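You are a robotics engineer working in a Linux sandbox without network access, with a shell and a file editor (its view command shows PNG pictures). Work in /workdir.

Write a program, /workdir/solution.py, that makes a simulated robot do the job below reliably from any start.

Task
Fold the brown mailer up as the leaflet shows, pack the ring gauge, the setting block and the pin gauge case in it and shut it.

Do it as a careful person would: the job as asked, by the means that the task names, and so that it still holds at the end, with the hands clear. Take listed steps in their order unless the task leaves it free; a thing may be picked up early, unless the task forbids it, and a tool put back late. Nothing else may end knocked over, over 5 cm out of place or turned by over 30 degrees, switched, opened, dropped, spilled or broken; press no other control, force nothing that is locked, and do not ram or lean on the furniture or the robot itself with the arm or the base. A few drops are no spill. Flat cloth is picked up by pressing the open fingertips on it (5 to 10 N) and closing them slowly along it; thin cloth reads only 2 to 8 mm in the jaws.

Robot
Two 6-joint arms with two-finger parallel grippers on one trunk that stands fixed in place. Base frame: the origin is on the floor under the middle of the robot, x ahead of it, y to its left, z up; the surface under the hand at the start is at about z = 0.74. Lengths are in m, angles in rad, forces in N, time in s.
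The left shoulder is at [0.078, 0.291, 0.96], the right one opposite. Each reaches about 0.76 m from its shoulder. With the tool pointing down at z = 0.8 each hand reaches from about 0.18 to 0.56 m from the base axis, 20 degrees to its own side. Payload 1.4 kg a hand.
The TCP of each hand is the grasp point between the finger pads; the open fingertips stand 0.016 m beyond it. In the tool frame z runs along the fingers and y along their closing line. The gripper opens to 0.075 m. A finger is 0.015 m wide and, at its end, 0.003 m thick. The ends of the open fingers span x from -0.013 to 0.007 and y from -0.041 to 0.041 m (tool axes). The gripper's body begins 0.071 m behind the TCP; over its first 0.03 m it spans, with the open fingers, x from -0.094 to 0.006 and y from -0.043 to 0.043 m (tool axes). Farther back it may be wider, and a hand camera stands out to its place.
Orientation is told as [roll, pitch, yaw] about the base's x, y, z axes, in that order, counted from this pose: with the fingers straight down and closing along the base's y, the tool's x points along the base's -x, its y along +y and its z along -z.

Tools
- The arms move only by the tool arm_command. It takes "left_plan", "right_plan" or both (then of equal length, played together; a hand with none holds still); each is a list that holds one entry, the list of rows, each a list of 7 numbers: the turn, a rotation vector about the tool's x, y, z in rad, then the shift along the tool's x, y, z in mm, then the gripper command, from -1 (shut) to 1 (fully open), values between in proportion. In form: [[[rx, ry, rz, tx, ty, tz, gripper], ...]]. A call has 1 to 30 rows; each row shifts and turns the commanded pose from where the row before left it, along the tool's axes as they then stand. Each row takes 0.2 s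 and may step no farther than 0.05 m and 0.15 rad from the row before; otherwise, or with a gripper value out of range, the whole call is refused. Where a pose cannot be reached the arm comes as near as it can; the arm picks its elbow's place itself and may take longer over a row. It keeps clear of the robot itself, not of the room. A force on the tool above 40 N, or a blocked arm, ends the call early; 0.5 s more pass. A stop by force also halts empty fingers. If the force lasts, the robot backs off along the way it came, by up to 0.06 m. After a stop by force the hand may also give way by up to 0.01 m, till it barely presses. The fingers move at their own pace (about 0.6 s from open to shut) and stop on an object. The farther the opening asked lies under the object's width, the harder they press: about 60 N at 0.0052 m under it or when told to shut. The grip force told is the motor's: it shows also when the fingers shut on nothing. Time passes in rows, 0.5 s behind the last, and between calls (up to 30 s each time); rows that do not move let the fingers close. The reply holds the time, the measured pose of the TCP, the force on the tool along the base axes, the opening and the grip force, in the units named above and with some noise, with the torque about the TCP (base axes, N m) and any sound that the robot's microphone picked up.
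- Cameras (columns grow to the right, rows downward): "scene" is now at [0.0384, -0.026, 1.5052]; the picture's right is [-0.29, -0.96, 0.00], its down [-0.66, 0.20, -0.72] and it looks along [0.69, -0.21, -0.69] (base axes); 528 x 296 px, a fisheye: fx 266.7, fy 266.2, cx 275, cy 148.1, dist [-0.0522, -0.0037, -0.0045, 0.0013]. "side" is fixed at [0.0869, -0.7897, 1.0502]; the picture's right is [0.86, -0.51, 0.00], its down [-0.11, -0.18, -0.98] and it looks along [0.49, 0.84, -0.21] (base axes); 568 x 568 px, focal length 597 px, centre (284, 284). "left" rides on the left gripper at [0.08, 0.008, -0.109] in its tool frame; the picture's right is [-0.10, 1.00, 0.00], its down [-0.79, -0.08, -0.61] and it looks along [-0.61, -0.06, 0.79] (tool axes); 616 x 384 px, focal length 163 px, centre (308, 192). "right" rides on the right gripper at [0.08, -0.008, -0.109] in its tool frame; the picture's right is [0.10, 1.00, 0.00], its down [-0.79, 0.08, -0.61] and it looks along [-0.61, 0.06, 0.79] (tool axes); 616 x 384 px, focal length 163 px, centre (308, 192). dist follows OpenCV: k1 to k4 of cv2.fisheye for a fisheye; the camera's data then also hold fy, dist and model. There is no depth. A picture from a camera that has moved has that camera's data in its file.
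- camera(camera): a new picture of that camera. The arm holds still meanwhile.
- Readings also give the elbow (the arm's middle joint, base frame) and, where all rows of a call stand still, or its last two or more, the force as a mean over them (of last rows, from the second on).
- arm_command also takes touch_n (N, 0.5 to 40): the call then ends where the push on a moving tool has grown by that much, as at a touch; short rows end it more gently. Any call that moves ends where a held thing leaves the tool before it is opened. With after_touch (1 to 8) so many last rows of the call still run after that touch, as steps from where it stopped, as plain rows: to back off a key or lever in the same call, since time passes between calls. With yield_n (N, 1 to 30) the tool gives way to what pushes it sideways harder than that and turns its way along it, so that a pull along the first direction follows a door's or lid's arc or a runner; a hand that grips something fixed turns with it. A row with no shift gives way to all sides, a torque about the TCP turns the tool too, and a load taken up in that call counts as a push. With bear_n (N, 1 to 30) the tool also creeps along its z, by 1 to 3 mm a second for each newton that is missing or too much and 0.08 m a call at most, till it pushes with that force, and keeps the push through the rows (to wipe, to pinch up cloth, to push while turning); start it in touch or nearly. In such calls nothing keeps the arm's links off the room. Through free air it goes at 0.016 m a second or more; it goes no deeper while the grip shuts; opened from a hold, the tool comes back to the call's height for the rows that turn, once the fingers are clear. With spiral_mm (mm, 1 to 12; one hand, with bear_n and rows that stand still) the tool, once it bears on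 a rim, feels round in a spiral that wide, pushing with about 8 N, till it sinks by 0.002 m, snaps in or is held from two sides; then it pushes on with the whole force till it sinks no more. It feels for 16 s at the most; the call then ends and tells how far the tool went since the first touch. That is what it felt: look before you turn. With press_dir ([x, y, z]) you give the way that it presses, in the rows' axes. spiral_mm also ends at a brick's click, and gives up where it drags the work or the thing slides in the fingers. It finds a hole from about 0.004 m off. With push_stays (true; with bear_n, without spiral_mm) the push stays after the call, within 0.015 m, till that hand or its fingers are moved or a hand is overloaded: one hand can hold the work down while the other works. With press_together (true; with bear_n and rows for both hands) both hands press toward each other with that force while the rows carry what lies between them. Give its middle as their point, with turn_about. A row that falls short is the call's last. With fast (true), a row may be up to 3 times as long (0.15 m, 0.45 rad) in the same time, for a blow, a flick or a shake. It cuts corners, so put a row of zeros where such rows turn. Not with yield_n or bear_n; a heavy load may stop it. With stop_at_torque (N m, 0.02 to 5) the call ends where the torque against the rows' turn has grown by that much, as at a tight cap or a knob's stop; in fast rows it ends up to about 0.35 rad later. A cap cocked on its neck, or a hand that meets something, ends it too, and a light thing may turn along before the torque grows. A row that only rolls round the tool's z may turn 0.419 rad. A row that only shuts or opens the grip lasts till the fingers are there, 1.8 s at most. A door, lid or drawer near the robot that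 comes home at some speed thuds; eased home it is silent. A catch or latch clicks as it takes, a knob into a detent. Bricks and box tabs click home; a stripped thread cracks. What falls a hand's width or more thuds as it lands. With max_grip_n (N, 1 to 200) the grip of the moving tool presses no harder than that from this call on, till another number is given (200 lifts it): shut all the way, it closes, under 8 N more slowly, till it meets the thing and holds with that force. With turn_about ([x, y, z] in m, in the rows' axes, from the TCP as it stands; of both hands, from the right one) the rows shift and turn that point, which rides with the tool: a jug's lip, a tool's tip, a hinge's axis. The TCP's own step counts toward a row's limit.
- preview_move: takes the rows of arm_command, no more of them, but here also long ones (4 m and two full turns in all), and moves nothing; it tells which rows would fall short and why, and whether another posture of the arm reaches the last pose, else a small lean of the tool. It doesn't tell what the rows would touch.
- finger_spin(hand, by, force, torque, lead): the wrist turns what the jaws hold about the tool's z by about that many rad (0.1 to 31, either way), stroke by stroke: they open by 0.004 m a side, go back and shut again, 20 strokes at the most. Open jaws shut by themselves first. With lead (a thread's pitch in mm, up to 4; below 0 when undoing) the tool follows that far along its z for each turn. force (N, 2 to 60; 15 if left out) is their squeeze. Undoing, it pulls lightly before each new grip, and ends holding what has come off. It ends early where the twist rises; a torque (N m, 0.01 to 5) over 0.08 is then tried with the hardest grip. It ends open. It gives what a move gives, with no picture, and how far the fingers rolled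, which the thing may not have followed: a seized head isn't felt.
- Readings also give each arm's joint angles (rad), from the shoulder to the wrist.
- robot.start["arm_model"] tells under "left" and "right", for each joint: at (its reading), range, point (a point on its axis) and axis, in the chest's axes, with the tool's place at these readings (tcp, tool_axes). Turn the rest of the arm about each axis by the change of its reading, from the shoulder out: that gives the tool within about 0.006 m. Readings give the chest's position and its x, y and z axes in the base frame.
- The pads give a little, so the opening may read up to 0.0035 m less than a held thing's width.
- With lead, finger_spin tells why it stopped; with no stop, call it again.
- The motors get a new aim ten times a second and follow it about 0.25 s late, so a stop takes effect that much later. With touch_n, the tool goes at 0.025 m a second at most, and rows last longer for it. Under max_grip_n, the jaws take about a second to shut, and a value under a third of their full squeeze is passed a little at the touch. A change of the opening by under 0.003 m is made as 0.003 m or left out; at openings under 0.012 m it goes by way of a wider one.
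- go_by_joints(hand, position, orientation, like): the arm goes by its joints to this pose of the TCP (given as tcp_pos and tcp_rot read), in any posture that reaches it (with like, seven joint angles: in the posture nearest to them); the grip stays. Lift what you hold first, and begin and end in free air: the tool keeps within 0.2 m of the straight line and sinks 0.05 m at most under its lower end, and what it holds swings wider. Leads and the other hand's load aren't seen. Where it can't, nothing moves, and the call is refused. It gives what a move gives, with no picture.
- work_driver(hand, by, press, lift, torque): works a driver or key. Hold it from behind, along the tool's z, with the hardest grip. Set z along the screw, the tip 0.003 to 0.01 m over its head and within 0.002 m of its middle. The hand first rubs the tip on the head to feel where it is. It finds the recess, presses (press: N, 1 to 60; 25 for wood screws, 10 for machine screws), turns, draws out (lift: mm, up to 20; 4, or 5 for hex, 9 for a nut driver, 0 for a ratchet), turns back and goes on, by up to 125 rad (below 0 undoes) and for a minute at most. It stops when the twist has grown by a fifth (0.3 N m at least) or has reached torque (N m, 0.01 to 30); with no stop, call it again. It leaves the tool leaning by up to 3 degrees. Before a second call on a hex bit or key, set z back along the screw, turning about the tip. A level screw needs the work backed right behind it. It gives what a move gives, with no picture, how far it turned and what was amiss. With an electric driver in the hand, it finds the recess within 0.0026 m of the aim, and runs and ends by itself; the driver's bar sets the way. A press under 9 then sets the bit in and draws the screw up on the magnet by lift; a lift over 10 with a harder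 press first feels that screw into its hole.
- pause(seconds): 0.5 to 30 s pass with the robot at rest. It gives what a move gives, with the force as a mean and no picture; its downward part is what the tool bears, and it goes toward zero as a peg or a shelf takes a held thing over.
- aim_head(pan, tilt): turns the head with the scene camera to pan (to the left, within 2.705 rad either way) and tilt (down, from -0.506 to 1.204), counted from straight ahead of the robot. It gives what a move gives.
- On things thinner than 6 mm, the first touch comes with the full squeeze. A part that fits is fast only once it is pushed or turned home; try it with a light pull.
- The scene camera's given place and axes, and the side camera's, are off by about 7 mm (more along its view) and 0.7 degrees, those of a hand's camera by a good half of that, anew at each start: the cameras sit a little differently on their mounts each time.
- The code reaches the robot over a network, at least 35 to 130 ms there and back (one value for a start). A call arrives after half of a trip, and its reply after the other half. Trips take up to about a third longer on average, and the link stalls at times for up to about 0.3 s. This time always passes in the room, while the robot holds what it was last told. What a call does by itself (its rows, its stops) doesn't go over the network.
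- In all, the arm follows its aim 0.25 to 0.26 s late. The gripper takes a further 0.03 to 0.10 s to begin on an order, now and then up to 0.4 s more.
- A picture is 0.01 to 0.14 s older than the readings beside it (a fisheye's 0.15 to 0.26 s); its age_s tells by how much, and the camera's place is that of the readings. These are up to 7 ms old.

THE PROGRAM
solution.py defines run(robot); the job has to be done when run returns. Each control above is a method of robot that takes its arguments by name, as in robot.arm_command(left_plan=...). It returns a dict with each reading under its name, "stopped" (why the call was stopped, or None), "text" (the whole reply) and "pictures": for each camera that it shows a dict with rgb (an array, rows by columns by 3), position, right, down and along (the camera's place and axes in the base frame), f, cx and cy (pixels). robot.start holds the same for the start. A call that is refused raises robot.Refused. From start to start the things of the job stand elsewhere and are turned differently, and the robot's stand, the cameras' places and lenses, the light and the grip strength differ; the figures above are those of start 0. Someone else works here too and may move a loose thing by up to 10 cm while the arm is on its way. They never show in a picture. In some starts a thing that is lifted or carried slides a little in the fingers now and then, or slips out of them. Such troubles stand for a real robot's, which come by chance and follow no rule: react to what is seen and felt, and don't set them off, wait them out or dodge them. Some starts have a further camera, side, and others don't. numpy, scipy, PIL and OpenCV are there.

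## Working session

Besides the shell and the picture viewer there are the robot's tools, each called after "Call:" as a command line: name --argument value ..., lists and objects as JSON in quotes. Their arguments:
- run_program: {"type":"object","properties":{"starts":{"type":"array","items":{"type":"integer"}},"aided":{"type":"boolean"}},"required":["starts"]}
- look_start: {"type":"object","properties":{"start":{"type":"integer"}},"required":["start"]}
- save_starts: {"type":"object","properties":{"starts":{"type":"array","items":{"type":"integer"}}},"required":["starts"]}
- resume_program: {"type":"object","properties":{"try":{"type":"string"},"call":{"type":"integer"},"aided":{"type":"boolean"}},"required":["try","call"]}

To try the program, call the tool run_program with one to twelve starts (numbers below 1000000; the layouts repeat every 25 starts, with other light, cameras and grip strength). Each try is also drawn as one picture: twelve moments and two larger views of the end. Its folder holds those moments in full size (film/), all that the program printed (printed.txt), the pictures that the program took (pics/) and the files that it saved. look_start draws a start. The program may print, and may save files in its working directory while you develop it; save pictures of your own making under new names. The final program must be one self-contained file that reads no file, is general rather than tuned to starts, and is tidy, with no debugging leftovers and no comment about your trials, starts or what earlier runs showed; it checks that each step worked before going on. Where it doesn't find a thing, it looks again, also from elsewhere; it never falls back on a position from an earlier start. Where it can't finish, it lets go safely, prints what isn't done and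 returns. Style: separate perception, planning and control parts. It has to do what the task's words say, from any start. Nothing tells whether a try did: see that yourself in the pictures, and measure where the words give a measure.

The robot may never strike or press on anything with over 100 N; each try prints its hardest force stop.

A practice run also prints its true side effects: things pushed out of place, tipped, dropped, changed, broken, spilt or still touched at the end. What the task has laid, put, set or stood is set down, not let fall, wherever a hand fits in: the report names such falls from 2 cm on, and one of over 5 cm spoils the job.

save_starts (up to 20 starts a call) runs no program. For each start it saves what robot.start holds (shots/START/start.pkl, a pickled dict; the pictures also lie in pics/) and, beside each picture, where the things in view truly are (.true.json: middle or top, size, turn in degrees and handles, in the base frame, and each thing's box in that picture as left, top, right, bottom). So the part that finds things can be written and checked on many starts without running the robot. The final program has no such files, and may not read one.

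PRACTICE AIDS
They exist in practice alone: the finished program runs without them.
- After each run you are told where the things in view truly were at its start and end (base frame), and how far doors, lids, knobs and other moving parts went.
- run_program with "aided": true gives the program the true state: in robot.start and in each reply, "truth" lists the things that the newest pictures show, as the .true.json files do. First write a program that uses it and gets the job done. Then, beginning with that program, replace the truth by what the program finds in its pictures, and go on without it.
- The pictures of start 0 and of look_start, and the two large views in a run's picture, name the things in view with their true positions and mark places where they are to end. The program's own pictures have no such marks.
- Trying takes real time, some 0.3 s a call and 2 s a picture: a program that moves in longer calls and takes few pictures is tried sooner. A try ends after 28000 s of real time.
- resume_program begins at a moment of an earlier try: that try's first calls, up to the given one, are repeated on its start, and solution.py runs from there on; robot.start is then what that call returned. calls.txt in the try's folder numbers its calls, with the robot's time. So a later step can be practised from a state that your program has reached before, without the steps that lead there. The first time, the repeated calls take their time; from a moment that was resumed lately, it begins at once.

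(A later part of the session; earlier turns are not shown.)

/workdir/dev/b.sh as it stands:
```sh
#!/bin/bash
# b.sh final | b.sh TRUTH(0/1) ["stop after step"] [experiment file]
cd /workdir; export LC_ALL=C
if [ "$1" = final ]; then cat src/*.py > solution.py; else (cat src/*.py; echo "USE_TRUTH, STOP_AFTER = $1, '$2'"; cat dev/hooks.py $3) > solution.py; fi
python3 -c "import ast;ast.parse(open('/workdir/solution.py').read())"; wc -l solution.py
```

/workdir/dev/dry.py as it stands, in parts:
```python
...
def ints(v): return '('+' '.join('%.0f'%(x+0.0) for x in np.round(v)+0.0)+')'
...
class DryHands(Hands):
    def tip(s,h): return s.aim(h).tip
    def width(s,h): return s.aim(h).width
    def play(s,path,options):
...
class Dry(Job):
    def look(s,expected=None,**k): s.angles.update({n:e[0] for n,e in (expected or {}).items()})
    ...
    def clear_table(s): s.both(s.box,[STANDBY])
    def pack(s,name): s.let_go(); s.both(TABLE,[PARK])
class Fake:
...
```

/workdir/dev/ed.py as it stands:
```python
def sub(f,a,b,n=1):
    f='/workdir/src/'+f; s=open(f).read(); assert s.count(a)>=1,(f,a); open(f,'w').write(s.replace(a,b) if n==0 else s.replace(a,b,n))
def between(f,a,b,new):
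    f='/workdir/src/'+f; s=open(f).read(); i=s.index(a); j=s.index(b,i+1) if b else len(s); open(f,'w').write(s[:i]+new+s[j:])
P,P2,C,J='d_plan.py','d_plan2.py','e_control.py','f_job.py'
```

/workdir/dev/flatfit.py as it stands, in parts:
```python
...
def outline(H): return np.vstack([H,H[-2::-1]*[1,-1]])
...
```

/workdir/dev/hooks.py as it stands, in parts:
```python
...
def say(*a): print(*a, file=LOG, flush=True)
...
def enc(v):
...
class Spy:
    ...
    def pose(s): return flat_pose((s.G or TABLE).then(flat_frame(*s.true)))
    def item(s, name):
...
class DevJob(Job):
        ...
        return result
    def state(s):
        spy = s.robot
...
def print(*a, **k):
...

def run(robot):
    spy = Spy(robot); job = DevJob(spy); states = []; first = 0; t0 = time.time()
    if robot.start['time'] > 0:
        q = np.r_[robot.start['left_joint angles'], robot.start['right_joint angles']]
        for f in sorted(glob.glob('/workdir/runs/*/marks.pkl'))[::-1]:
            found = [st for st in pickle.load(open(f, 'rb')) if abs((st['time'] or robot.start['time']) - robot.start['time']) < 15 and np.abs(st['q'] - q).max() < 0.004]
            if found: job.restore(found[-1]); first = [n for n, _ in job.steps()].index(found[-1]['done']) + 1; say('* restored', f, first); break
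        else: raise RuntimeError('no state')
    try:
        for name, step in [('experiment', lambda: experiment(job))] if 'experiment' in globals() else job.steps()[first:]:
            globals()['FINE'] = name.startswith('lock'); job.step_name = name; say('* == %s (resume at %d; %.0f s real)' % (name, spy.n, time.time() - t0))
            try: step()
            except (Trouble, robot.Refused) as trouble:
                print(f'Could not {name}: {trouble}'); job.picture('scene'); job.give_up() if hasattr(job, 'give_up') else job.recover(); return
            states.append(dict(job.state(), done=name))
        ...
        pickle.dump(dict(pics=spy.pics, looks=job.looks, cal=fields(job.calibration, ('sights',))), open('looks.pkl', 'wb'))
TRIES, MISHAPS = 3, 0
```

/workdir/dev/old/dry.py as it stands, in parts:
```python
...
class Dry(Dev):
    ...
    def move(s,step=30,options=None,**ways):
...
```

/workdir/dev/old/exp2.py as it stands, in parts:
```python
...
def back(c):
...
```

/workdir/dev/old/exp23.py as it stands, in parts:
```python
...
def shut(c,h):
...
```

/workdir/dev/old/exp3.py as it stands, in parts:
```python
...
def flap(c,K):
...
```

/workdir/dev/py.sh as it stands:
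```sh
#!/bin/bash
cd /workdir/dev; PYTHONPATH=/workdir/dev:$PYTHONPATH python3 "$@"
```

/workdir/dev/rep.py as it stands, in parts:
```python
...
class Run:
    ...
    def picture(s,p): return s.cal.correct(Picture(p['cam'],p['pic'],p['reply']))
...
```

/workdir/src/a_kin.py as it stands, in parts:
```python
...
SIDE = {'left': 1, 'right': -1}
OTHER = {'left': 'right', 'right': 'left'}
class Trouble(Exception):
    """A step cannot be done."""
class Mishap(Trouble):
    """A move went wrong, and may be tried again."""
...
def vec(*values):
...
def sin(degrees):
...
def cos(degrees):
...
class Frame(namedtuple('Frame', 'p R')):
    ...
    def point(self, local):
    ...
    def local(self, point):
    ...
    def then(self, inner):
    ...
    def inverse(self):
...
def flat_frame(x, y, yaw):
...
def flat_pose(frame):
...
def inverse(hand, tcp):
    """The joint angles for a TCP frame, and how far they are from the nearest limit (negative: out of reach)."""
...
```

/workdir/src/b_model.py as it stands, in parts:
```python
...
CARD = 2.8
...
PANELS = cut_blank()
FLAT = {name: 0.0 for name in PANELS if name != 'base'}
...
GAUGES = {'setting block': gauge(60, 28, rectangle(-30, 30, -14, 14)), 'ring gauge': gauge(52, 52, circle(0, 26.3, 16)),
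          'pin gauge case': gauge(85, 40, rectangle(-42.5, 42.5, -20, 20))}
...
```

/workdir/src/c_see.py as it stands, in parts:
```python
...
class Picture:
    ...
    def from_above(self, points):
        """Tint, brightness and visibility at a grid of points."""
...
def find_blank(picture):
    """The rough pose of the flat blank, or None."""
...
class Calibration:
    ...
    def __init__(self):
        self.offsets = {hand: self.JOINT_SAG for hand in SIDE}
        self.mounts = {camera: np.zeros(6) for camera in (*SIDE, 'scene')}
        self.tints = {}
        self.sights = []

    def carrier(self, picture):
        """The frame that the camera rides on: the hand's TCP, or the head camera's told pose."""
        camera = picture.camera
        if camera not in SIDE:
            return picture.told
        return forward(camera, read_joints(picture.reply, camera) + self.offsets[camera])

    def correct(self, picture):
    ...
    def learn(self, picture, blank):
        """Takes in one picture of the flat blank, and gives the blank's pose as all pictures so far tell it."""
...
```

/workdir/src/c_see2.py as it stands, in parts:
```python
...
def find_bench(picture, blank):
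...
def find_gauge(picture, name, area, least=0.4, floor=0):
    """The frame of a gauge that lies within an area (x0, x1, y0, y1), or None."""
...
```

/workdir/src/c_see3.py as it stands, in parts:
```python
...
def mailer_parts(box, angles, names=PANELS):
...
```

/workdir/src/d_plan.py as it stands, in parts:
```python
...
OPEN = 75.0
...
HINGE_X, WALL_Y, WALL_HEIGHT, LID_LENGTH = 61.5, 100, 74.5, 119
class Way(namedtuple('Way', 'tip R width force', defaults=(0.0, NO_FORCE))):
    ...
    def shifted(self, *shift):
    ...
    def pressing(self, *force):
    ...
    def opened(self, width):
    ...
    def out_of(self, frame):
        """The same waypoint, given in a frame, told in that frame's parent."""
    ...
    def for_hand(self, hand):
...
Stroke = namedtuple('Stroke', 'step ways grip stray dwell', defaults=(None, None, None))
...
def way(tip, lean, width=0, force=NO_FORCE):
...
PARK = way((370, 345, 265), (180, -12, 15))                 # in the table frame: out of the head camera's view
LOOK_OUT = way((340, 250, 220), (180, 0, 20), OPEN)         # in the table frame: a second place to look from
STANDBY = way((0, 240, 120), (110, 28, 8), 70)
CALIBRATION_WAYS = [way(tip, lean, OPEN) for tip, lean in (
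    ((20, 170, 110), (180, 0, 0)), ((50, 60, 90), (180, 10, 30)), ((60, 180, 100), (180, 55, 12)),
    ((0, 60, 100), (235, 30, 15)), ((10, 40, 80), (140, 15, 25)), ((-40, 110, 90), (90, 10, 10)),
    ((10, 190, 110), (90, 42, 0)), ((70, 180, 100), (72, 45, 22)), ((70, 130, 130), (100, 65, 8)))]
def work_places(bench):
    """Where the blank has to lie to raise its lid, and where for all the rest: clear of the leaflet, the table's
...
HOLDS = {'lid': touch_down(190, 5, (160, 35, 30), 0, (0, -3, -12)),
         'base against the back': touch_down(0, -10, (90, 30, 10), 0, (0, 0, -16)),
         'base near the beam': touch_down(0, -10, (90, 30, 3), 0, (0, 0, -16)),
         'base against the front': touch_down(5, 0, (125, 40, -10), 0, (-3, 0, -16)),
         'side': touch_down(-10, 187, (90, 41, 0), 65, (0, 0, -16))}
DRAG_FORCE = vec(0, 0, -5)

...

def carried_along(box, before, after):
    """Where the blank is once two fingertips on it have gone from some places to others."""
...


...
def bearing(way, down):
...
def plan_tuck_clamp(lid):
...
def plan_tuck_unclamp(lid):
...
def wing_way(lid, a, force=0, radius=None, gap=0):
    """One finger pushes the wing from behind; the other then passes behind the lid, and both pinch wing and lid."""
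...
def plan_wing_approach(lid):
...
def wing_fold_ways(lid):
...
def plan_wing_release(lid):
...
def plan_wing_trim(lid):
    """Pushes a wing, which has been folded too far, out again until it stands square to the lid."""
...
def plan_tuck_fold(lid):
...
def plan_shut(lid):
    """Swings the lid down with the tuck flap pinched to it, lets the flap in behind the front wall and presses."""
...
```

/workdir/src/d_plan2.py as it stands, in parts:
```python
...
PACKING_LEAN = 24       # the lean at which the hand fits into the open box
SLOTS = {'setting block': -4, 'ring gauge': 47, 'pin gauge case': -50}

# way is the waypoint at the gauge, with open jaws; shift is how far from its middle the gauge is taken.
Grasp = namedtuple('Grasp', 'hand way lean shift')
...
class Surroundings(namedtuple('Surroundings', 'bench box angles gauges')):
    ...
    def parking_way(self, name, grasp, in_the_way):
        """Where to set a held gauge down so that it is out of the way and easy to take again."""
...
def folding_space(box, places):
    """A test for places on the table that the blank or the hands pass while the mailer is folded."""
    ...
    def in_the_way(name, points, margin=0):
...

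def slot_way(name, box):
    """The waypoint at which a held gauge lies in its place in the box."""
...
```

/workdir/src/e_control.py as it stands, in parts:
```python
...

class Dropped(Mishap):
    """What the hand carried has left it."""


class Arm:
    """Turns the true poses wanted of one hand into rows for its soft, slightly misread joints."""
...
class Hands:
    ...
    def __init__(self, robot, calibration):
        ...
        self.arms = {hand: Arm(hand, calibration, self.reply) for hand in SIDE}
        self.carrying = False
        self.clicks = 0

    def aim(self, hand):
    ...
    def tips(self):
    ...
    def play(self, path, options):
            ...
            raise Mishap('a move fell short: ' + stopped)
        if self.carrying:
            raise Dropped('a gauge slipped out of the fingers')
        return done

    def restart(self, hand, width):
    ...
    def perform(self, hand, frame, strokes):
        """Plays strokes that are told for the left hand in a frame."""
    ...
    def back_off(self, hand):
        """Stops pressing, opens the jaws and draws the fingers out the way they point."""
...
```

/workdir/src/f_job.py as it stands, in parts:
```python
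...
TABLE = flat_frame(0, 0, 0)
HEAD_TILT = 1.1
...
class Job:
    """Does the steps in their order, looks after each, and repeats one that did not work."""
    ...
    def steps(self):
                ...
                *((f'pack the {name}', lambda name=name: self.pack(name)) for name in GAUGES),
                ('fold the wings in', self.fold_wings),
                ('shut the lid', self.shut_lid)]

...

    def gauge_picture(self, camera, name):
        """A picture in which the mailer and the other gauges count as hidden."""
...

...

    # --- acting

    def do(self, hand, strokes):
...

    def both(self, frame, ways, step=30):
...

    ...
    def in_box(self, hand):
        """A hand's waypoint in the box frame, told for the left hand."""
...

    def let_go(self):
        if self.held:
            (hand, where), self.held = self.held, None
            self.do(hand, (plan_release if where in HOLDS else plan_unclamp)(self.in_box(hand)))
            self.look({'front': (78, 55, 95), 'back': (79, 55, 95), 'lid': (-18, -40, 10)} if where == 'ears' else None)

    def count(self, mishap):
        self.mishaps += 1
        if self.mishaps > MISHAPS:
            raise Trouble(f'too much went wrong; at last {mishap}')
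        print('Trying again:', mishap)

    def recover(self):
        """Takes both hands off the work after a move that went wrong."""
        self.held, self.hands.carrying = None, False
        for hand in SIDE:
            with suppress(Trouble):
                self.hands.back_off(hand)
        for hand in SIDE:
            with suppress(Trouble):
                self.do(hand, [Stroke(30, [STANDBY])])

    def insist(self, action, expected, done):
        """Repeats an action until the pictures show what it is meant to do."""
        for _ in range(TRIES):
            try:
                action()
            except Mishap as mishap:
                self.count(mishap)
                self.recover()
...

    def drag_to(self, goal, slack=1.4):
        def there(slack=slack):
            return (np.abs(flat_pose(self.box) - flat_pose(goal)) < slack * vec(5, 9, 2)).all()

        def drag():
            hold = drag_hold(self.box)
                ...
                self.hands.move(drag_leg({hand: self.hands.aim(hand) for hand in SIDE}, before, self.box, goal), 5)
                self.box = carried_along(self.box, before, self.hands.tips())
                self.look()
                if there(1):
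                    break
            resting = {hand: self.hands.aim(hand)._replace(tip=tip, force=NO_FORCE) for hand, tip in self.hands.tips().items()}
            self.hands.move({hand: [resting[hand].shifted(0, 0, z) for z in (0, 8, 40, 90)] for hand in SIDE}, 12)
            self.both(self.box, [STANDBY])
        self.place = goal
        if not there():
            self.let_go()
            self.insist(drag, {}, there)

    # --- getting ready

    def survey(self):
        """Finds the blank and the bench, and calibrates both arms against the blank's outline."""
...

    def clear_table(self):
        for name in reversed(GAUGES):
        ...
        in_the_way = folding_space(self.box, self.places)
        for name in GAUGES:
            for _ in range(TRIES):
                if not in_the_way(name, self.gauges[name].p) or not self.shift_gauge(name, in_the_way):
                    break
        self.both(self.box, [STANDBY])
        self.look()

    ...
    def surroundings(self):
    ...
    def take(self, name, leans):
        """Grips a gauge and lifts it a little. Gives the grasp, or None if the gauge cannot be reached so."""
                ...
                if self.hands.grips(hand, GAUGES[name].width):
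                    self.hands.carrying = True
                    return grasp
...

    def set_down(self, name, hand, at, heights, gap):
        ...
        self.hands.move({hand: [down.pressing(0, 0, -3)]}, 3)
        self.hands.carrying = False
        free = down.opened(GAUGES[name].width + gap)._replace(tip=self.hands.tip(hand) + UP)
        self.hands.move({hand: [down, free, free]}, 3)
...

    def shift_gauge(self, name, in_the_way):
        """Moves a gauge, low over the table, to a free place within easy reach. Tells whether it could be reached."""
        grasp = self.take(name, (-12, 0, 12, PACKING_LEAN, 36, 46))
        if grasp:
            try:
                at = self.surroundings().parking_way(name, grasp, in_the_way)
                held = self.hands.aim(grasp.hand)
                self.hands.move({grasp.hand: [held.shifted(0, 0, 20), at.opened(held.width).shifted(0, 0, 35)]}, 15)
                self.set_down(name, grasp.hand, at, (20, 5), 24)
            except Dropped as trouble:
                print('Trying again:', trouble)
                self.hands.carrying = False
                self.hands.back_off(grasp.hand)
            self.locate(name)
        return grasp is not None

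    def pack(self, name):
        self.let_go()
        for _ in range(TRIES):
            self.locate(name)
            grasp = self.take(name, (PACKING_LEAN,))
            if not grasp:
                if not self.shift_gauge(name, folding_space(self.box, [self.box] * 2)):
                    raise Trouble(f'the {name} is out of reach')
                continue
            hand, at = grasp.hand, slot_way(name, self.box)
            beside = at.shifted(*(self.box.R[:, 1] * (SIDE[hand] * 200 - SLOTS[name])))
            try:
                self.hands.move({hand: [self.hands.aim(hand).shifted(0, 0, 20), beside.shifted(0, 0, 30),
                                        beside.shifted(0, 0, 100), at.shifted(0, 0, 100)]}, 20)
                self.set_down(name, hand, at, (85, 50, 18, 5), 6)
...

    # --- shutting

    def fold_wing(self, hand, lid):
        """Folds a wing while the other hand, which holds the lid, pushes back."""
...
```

View /tmp/a.png

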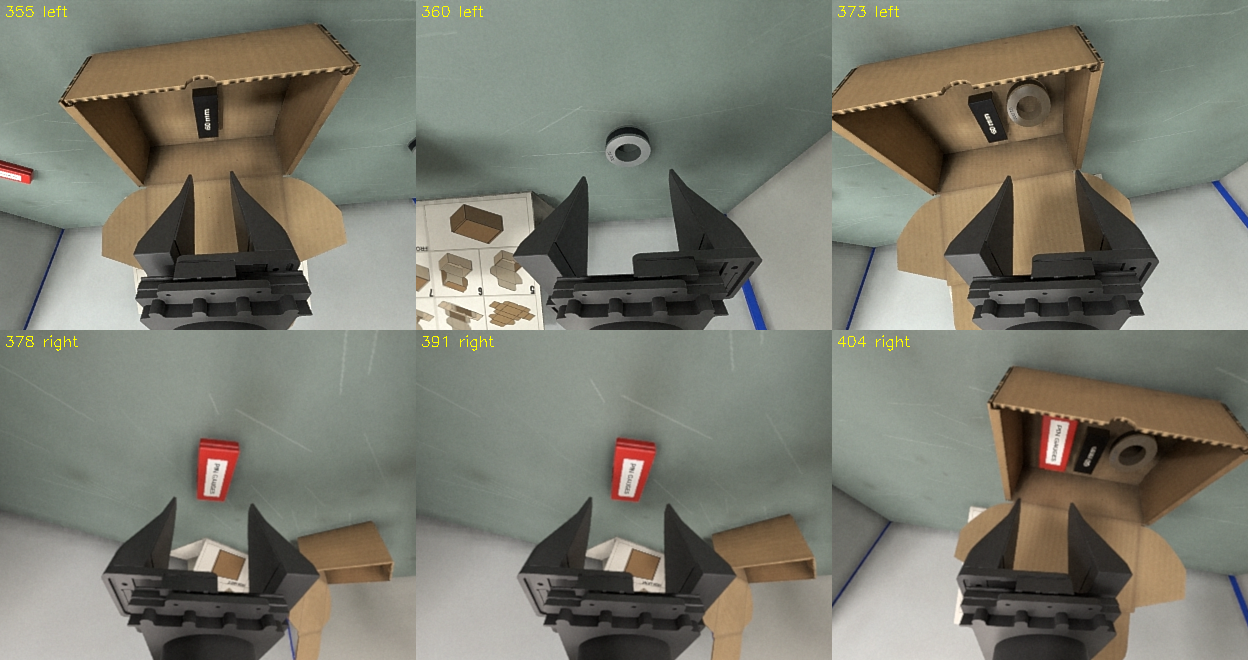

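```bash
cd /workdir; sed -n 1,40p src/a_kin.py; cat > dev/t_inbox.py <<'EOF'
from rep import *
for name,ns in (('106_start18',(373,404)),('106_start5',None)):
    R=Run(name); l=R.looks[-4]; box=flat_frame(*l['pose'])
    for p in R.pics:
        if p['cam']=='scene' or (ns and p['n'] not in ns) or (not ns and not 360<p['n']<402): continue
        P=R.picture(p)
        if abs(box.local(P.frame.p)[1])>120: continue
        ring=box.local(l['items']['ring gauge'].p); out=[]
        for c,r in ((ring,20),(ring+[42,0,0],5),(vec(45,20,0),5),(vec(45,-20,0),5)):
            pts=box.point(np.array([[c[0]+r*cos(a),c[1]+r*sin(a),18 if r>10 else 3] for a in range(-60,61,10)]))
            t,li,sh=P.from_above(pts); out.append('%s %.2f'%(np.median(t,0).round(2),np.median(li)))
        print(name,p['n'],*out,sep=' | ')
EOF
dev/py.sh t_inbox.py
```

```text
"""Folds the brown mailer, packs the three gauges into it and shuts it.

Lengths are in mm and angles in degrees unless a name says otherwise. The "table frame" is the base frame
lowered to the table top. The "box frame" lies under the middle of the mailer's base, x toward the lid.
"""
import re
from collections import namedtuple
from contextlib import suppress
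from itertools import product

import cv2
import numpy as np
from scipy.ndimage import map_coordinates
from scipy.optimize import least_squares
from scipy.spatial import ConvexHull
from scipy.spatial.transform import Rotation

TABLE_Z = 0.74
SIDE = {'left': 1, 'right': -1}
OTHER = {'left': 'right', 'right': 'left'}


class Trouble(Exception):
    """A step cannot be done."""


class Mishap(Trouble):
    """A move went wrong, and may be tried again."""


# ----------------------------------------------------------------------------------------------------------------
# Geometry of the robot
# ----------------------------------------------------------------------------------------------------------------

def vec(*values):
    return np.array(values, float)


def turn(axis, degrees):
    """Rotation matrix about a coordinate axis (0, 1 or 2)."""
106_start18 | 373 | [-0.04 -0.06] 4.46 | [ 0.02 -0.02] 4.85 | [ 0.02 -0.  ] 4.75 | [-0.01 -0.05] 4.00
106_start18 | 404 | [-0.03 -0.08] 4.20 | [ 0.02 -0.01] 4.48 | [ 0.03 -0.  ] 4.41 | [ 0.03 -0.03] 4.24
106_start5 | 361 | [ 0.   -0.01] 4.20 | [ 0.01 -0.02] 4.16 | [0.01 0.01] 4.15 | [-0.01 -0.01] 4.24
106_start5 | 382 | [-0.02 -0.05] 3.87 | [-0.02 -0.04] 4.13 | [ 0.01 -0.  ] 4.22 | [0.05 0.06] 2.86
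106_start5 | 400 | [-0.06 -0.11] 4.22 | [ 0.01 -0.  ] 4.25 | [ 0.   -0.01] 4.34 | [ 0.01 -0.  ] 4.43
```

```bash
cd /workdir; PYTHONPATH=dev python3 - <<'EOF'
from ed import *
# --- survey
between(J, "    def survey(self):", "    def clear_table(self):", '''    def seek_blank(self):
        """Gives a picture of the head camera and the rough frame of the flat blank in it."""
        for posture in (PARK, LOOK_OUT):
            self.both(TABLE, [posture])
            overview = self.picture('scene')
            blank = find_blank(overview)
            if blank:
                return overview, blank
        raise Trouble('the blank is nowhere to be seen')

    def survey(self):
        """Finds the blank and the bench, and calibrates both arms against the blank's outline."""
        self.robot.aim_head(pan=0, tilt=HEAD_TILT)
        overview, self.box = self.seek_blank()
        for _ in range(TRIES):
            self.calibration.forget()
            self.box = self.calibration.learn(overview, self.box)
            middle = work_places(find_bench(overview, self.box))[0].p[1]
            above = flat_frame(np.clip(self.box.p[0], 345, 390), middle, 0)
            for hand in SIDE:
                for view in CALIBRATION_WAYS:
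                    self.hands.perform(hand, above, [Stroke(30, [view] * 2)])
                    self.box = self.calibration.learn(self.picture(hand), self.box)
                self.hands.perform(hand, TABLE, [Stroke(30, [PARK])])
            overview, blank = self.seek_blank()
            if self.calibration.sound() and close_together(blank, self.box, 3):
                self.bench = find_bench(overview, self.box)
                self.places = work_places(self.bench)
                return
            self.box = blank
        raise Trouble('the hand cameras do not make out the blank')

''')
sub('c_see.py', '''        self.offsets = {hand: self.JOINT_SAG for hand in SIDE}
        self.mounts = {camera: np.zeros(6) for camera in (*SIDE, 'scene')}
        self.tints = {}
        self.sights = []
''', '''        self.offsets = {hand: self.JOINT_SAG for hand in SIDE}
        self.mounts = {camera: np.zeros(6) for camera in (*SIDE, 'scene')}
        self.tints = {}
        self.sights = []

    def forget(self):
        self.sights = []

    def sound(self):
        """Whether enough pictures of both hands have gone into it."""
        return all(sum(picture.camera == hand for picture, _, _ in self.sights) >= 5 for hand in SIDE)
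''')
sub(P, '''def carried_along(box, before, after):''', '''def close_together(box, other, slack):
    return (np.abs(flat_pose(box) - flat_pose(other)) < slack * vec(5, 9, 2)).all()


def carried_along(box, before, after):''')
between(J, "        def there(slack=slack):", "        def drag():", "")
sub(J, """                self.box = carried_along(self.box, before, self.hands.tips())
                self.look()
                if there(1):
                    break
""", """                self.box = dragged = carried_along(self.box, before, self.hands.tips())
                self.look()
                if close_together(self.box, goal, 1) or not close_together(self.box, dragged, 7):
                    break
""")
sub(J, """        if not there():
            self.let_go()
            self.insist(drag, {}, there)
""", """        if not close_together(self.box, goal, slack):
            self.let_go()
            self.insist(drag, {}, lambda: close_together(self.box, goal, slack))
""")
# --- letting go, recovering
between(J, "    def let_go(self):", "    def count(self, mishap):", '''    def let_go(self):
        if not self.held:
            return
        (hand, where), self.held = self.held, None
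        if where == 'wing':
            self.do(hand, plan_wing_release(self.lid) + plan_wing_trim(self.lid))
            self.look({'left wing': (90, 30, 130)})
        else:
            self.do(hand, (plan_release if where in HOLDS else plan_unclamp)(self.in_box(hand)))
            self.look({'front': (84, 55, 95), 'back': (82, 55, 95), 'lid': (-18, -40, 10)} if where == 'ears' else None)

''')
between(J, "    def recover(self):", "    def insist(self", '''    def recover(self):
        """Takes both hands off the work after a move that went wrong, and puts back a gauge that one of them holds."""
        if self.hands.carrying:
            name, hand, at = self.hands.carrying
            with suppress(Trouble):
                high = self.hands.aim(hand).shifted(0, 0, 110 - self.hands.tip(hand)[2])
                self.hands.move({hand: [high, at.opened(high.width).shifted(0, 0, 100)]}, 20)
                self.set_down(name, hand, at, (50, 20, 5), 24)
        self.held = self.hands.carrying = None
        for hand in SIDE:
            with suppress(Trouble):
                self.hands.back_off(hand)
        for hand in SIDE:
            with suppress(Trouble):
                self.hands.perform(hand, self.box or flat_frame(375, 0, 0), [Stroke(30, [STANDBY])])

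''')
between(J, "    def insist(self", "    def drag_to(self", '''    def attempt(self, action):
        """Does an action, and tells whether it went without a mishap."""
        try:
            action()
        except Mishap as mishap:
            self.count(mishap)
            self.recover()
            return False
        return True

    def insist(self, action, expected, done):
        """Repeats an action until the pictures show what it is meant to do."""
        for _ in range(TRIES):
            self.attempt(action)
            self.look(expected)
            if done():
                return
        raise Trouble(f'{TRIES} tries did not do it' + ''.join(f', {name} at {self.angles[name]:.0f}' for name in expected))

''')
# --- locating
between(J, "    def gauge_picture(self", "    # --- acting", '''    def gauge_picture(self, camera, name, inside=False):
        """A picture in which the mailer and the other gauges count as hidden; inside, the mailer's floor does not."""
        picture = self.picture(camera)
        picture.robot += mailer_parts(self.box, self.angles, FLAT if inside else PANELS)
        picture.robot += [(frame, GAUGES[other].margin) for other, frame in self.gauges.items() if other != name]
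        return picture

    def seek_on_bench(self, name, posture):
        self.both(TABLE, [posture])
        area = self.bench.near - 40, self.bench.far + 60, self.bench.right - 60, self.bench.left - 20
        for camera in ('scene', *SIDE):
            found = find_gauge(self.gauge_picture(camera, name), name, area, 0.5)
            if found:
                return found
        return None

    def seek_in_tray(self, name, hand):
        self.do(hand, [Stroke(30, OVER_TRAY)])
        x, y, _ = self.box.p
        found = find_gauge(self.gauge_picture(hand, name, True), name, (x - 45, x + 45, y - 85, y + 85), 0.3, CARD)
        self.do(hand, [Stroke(30, OVER_TRAY[::-1])])
        return found

    def locate(self, name, tray=False):
        """Seeks a gauge all over the bench, with the head and both hands and from two postures, and in the tray."""
        found = (self.seek_on_bench(name, PARK) or tray and self.seek_in_tray(name, 'left')
                 or self.seek_on_bench(name, LOOK_OUT) or tray and self.seek_in_tray(name, 'right'))
        if not found:
            raise Trouble(f'the {name} is nowhere to be seen')
        self.gauges[name] = found

''')
sub(P2, '''# way is the waypoint at the gauge''', '''OVER_TRAY = [way((-10, 200, 140), (120, 20, 10), OPEN), way((-5, -25, 125), (90, 12, 10), OPEN)]

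# way is the waypoint at the gauge''')
sub(P2, "'pin gauge case': -50}\n\nOVER", "'pin gauge case': -50}\nOVER")
sub(P2, '''def slot_way(name, box):''', '''def lies_in_tray(frame, box):
    return (np.abs(box.local(frame.p)[:2]) < [HINGE_X, WALL_Y]).all()


def slot_way(name, box):''')
# --- gauges
sub(J, "self.hands.carrying = True", "self.hands.carrying = name, hand, at")
sub(J, "        self.hands.carrying = False\n        free", "        self.hands.carrying = None\n        free")
sub(C, "self.carrying = False", "self.carrying = None")
sub(C, """        if self.carrying:
            raise Dropped('a gauge slipped out of the fingers')
""", """        if self.carrying:
            (name, _, _), self.carrying = self.carrying, None
            raise Mishap(f'the {name} slipped out of the fingers')
""")
sub(C, '''class Dropped(Mishap):
    """What the hand carried has left it."""


''', '')
between(J, "    def shift_gauge(self", "    # --- shutting", '''    def shift_gauge(self, name, in_the_way):
        """Moves a gauge, low over the table, to a free place within easy reach."""
        grasp = self.take(name, (-12, 0, 12, PACKING_LEAN, 36, 46))
        if not grasp:
            raise Trouble(f'the {name} is out of reach')
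        at, held = self.surroundings().parking_way(name, grasp, in_the_way), self.hands.aim(grasp.hand)
        self.hands.move({grasp.hand: [held.shifted(0, 0, 20), at.opened(held.width).shifted(0, 0, 35)]}, 15)
        self.set_down(name, grasp.hand, at, (20, 5), 24)

    def pack(self, name):
        def carry():
            grasp = self.take(name, (PACKING_LEAN,))
            if not grasp:
                return self.shift_gauge(name, folding_space(self.box, [self.box] * 2))
            hand, at = grasp.hand, slot_way(name, self.box)
            beside = at.shifted(*(self.box.R[:, 1] * (SIDE[hand] * 200 - SLOTS[name])))
            self.hands.move({hand: [self.hands.aim(hand).shifted(0, 0, 20), beside.shifted(0, 0, 30),
                                    beside.shifted(0, 0, 100), at.shifted(0, 0, 100)]}, 20)
            self.set_down(name, hand, at, (85, 50, 18, 5), 6)
            self.gauges[name] = self.seek_in_tray(name, hand) or self.box.then(flat_frame(0, SLOTS[name], 0))
        self.let_go()
        for _ in range(TRIES):
            self.locate(name, tray=True)
            if not lies_in_tray(self.gauges[name], self.box):
                self.attempt(carry)
            if lies_in_tray(self.gauges[name], self.box):
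                return
        raise Trouble(f'the {name} could not be packed')

''')
sub(J, """        self.do(hand, [Stroke(30, OVER_TRAY)])
""", """        self.do(hand, [Stroke(30, OVER_TRAY[abs(self.in_box(hand).tip[1]) < WALL_Y:])])
""")
between(J, "        for name in GAUGES:\n            for _ in range(TRIES):", "        self.both(self.box, [STANDBY])\n        self.look()\n\n    # --- folding", '''        for name in GAUGES:
            for _ in range(TRIES):
                if in_the_way(name, self.gauges[name].p):
                    self.attempt(lambda: self.shift_gauge(name, in_the_way))
                    self.locate(name)
''')
# --- wings and lid
between(J, "    def fold_wing(self", "def run(robot):", '''    def pinch_wing(self, hand):
        """Folds a wing flat against the lid while the other hand, which holds the lid, pushes back."""
        self.do(hand, plan_wing_approach(self.lid))
        ways, holder = [way.for_hand(hand).out_of(self.box) for way in wing_fold_ways(self.lid)], self.hands.aim(OTHER[hand])
        self.hands.move({hand: ways, OTHER[hand]: [holder.pressing(*(holder.force - 0.6 * way.force)) for way in ways]}, 6)

    def hold_lid(self):
        """Leaves the left hand holding the open lid, with the left wing folded against it."""
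        def pinch():
            self.let_go()
            self.both(self.box, [STANDBY])
            self.look({'lid': (-16, -35, 10), 'tuck': (0, -20, 30)})
            self.lid = np.clip(self.angles['lid'], -14, -6)
            self.do('right', plan_tuck_clamp(self.lid))
            self.pinch_wing('left')
            self.do('left', [Stroke(4, [bearing(wing_way(self.lid, 180), 14)])])
            self.do('right', plan_tuck_unclamp(self.lid))
            self.held, self.angles['left wing'] = ('left', 'wing'), 172
        if self.held != ('left', 'wing'):
            self.insist(pinch, {'lid': (-14, -25, 10)}, lambda: self.held and 1.3 * CARD < self.hands.width('left') < 4 * CARD)

    def fold_right_wing(self):
        def fold():
            self.hold_lid()
            self.pinch_wing('right')
            self.do('right', plan_wing_release(self.lid) + plan_wing_trim(self.lid))
        self.insist(fold, {'lid': (-14, -25, 10), 'right wing': (90, 0, 130)}, lambda: self.angles['right wing'] > 72)

    def fold_tuck(self):
        """Leaves the right hand astride the lid and its folded tuck flap."""
        def fold():
            self.hold_lid()
            self.do('right', plan_tuck_fold(self.lid))
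        self.insist(fold, {'lid': (-14, -25, 10), 'tuck': (112, 0, 130)}, lambda: self.held and self.angles['tuck'] > 85)
        self.let_go()

    def shut_lid(self):
        self.do('right', plan_shut(self.lid))
        self.look({'lid': (90, 20, 95), 'tuck': (90, 40, 120)})
        if self.angles['lid'] < 78:
            raise Trouble('the lid does not stay shut')


''')
sub(J, """                ('fold the wings in', self.fold_wings),
""", """                ('fold the left wing in', self.hold_lid),
                ('fold the right wing in', self.fold_right_wing),
                ('fold the tuck flap', self.fold_tuck),
""")
between(J, "def run(robot):", None, '''def run(robot):
    job = Job(robot)
    steps = job.steps()
    for number, (name, step) in enumerate(steps):
        try:
            step()
        except Exception as trouble:
            print(f'Could not {name}: {trouble}. Not done:', '; '.join(name for name, _ in steps[number:]))
            with suppress(robot.Refused):
                job.recover()
            return
    print('The mailer is folded, packed and shut.')
''')
sub(P, "(0, 0, -16))}\nDRAG_FORCE", "(0, 0, -16))}\nDRAG_FORCE")
sub('../dev/hooks.py', "    def state(s):", '''    def seek_in_tray(s, name, hand):
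        found = super().seek_in_tray(name, hand); spy = s.robot
        say('* tray', name, found and ints(flat_pose(s.box.inverse().then(found))), 'true', name in spy.items and ints(flat_pose(flat_frame(*spy.pose()).inverse().then(spy.item(name)))))
        spy.pics[-1].update(tray=name, box=enc(s.box), angles=dict(s.angles), items={n: enc(spy.item(n)) for n in spy.items}); return found
    def state(s):''')
sub('../dev/hooks.py', "TRIES, MISHAPS = 3, 0", "TRIES, MISHAPS = 3, 2")
sub('../dev/dry.py', "def width(s,h): return s.aim(h).width", "def width(s,h): return max(s.aim(h).width,6)")
sub('../dev/dry.py', "s.let_go(); s.both(TABLE,[PARK])", "s.let_go(); s.both(TABLE,[PARK]); [s.do(h,[Stroke(30,OVER_TRAY+OVER_TRAY[:1])]) for h in SIDE]")
EOF
for b in "584 208 586" "804 312 440"; do dev/py.sh dry.py $b 2>&1 | cut -c1-200| tail -8; done; dev/py.sh dry.py 736 248 570 P 2>&1 | grep -E "pack|wing in|tuck" | cut -c1-250; dev/b.sh 0
```

```text
places (249 0 0) (375 0 0)
  99 crease the back wall [9] l(171 70 89) : leaflet l -2@8(-94 43 -71)
  100 crease the back wall [30] l(1 30 155) : leaflet l -2@0(-94 43 -71)
calls 265
places (347 -60 0) (382 -60 0)
  1 find the mailer [10] l(-17 438 265) r(-161 -237 265) : wall l -97@0(-92 57 -55)
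  59 raise the back wall [15] l(180 205 75) : ROW -1@0
  124 fold the right ears in [19] r(107 -195 16) : ROW -1@0
calls 261
  210 pack the setting block [8] l(5 100 28) : Lfe l -2@4(-4 4 -18); Lbe l -2@4(-13 4 -12); Lo l -5@4(-17 4 -28); Lt l -6@4(-3 -4 -35); Li l -6@4(-23 -4 -12)
  224 fold the left wing in [7] r(101 -58 222) : T r -2@6(-13 -30 -12)
  225 fold the left wing in [13] r(89 -58 222) : T r -6@0(-9 -26 -12)
  226 fold the left wing in [11] l(107 136 102) : Lw l -3@10(-39 -23 -27)
  227 fold the left wing in [3] l(87 136 107) : Lw l -6@0(-36 -20 -20)
  228 fold the left wing in [29] l(69 60 112) r(89 -58 222) : Lid l -6@24(-4 11 -18); Lw l -6@20(7 14 -43)
  232 fold the right wing in [13] r(107 -136 102) : Rw r -2@12(-39 23 -27)
  233 fold the right wing in [3] r(87 -136 107) : Rw r -6@0(-33 21 -22)
  234 fold the right wing in [29] r(69 -60 112) l(69 60 112) : Lid r -6@26(-30 -10 -24); Rw r -6@26(-53 -11 -43)
  235 fold the right wing in [1] r(69 -60 112) : Lid r -6@0(-30 -10 -24); Rw r -6@0(-53 -11 -43)
  236 fold the right wing in [24] r(23 -159 123) : Lid r -6@0(-31 -10 -18); Rw r -6@18(-33 -33 -18)
  243 fold the tuck flap [15] r(132 0 240) : T r -2@14(7 5 -14)
  245 fold the tuck flap [5] l(69 60 112) : Lid l -6@4(-30 10 -24); Lw l -6@4(-6 8 -12)
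  246 fold the tuck flap [24] l(23 159 123) : Lid l -6@0(-31 10 -18); Lw l -6@4(-27 14 -12)
2016 solution.py
```

```bash
cd /workdir; PYTHONPATH=dev python3 - <<'EOF'
from ed import *
sub(J, """        if not grasp:
            raise Trouble(f'the {name} is out of reach')
        at, held = self.surroundings().parking_way(name, grasp, in_the_way), self.hands.aim(grasp.hand)
        self.hands.move({grasp.hand: [held.shifted(0, 0, 20), at.opened(held.width).shifted(0, 0, 35)]}, 15)
        self.set_down(name, grasp.hand, at, (20, 5), 24)
""", """        if grasp:
            at, held = self.surroundings().parking_way(name, grasp, in_the_way), self.hands.aim(grasp.hand)
            self.hands.move({grasp.hand: [held.shifted(0, 0, 20), at.opened(held.width).shifted(0, 0, 35)]}, 15)
            self.set_down(name, grasp.hand, at, (20, 5), 24)
""")
sub(J, """        for name in GAUGES:
            for _ in range(TRIES):
                if in_the_way(name, self.gauges[name].p):
                    self.attempt(lambda: self.shift_gauge(name, in_the_way))
                    self.locate(name)
""", """        for _, name in product(range(TRIES), GAUGES):
            if in_the_way(name, self.gauges[name].p):
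                self.attempt(lambda: self.shift_gauge(name, in_the_way))
                self.locate(name)
""")
sub('../dev/hooks.py', "globals()['FINE'] = name.startswith('lock'); ", "")
EOF
dev/b.sh 0
cat > dev/s.sh <<'EOF'
#!/bin/bash
# s.sh RUN: one-glance summary of all starts of a run
for d in /workdir/runs/$1_start*; do echo "== $(basename $d): $(grep -c 'click' $d/log.txt) click calls; ridge cycles $(awk '/== lock the left/{k=1} /== lock the right/{k=2} /38 -?110 17.*w1[5-9] /{n[k]++} END{print n[1] "," n[2]}' $d/log.txt)"
grep -E '^(\* (PRINT|CRASH|end|tray)|!! )' $d/log.txt | grep -v -e "heard: click" -e "PRINT DONE" | sed -E 's/; the commanded.*//; s/ (L|R)(fe|be|o)=(89|90)//g' | cut -c1-150; done
EOF
chmod +x dev/s.sh
```

```text
2014 solution.py
```

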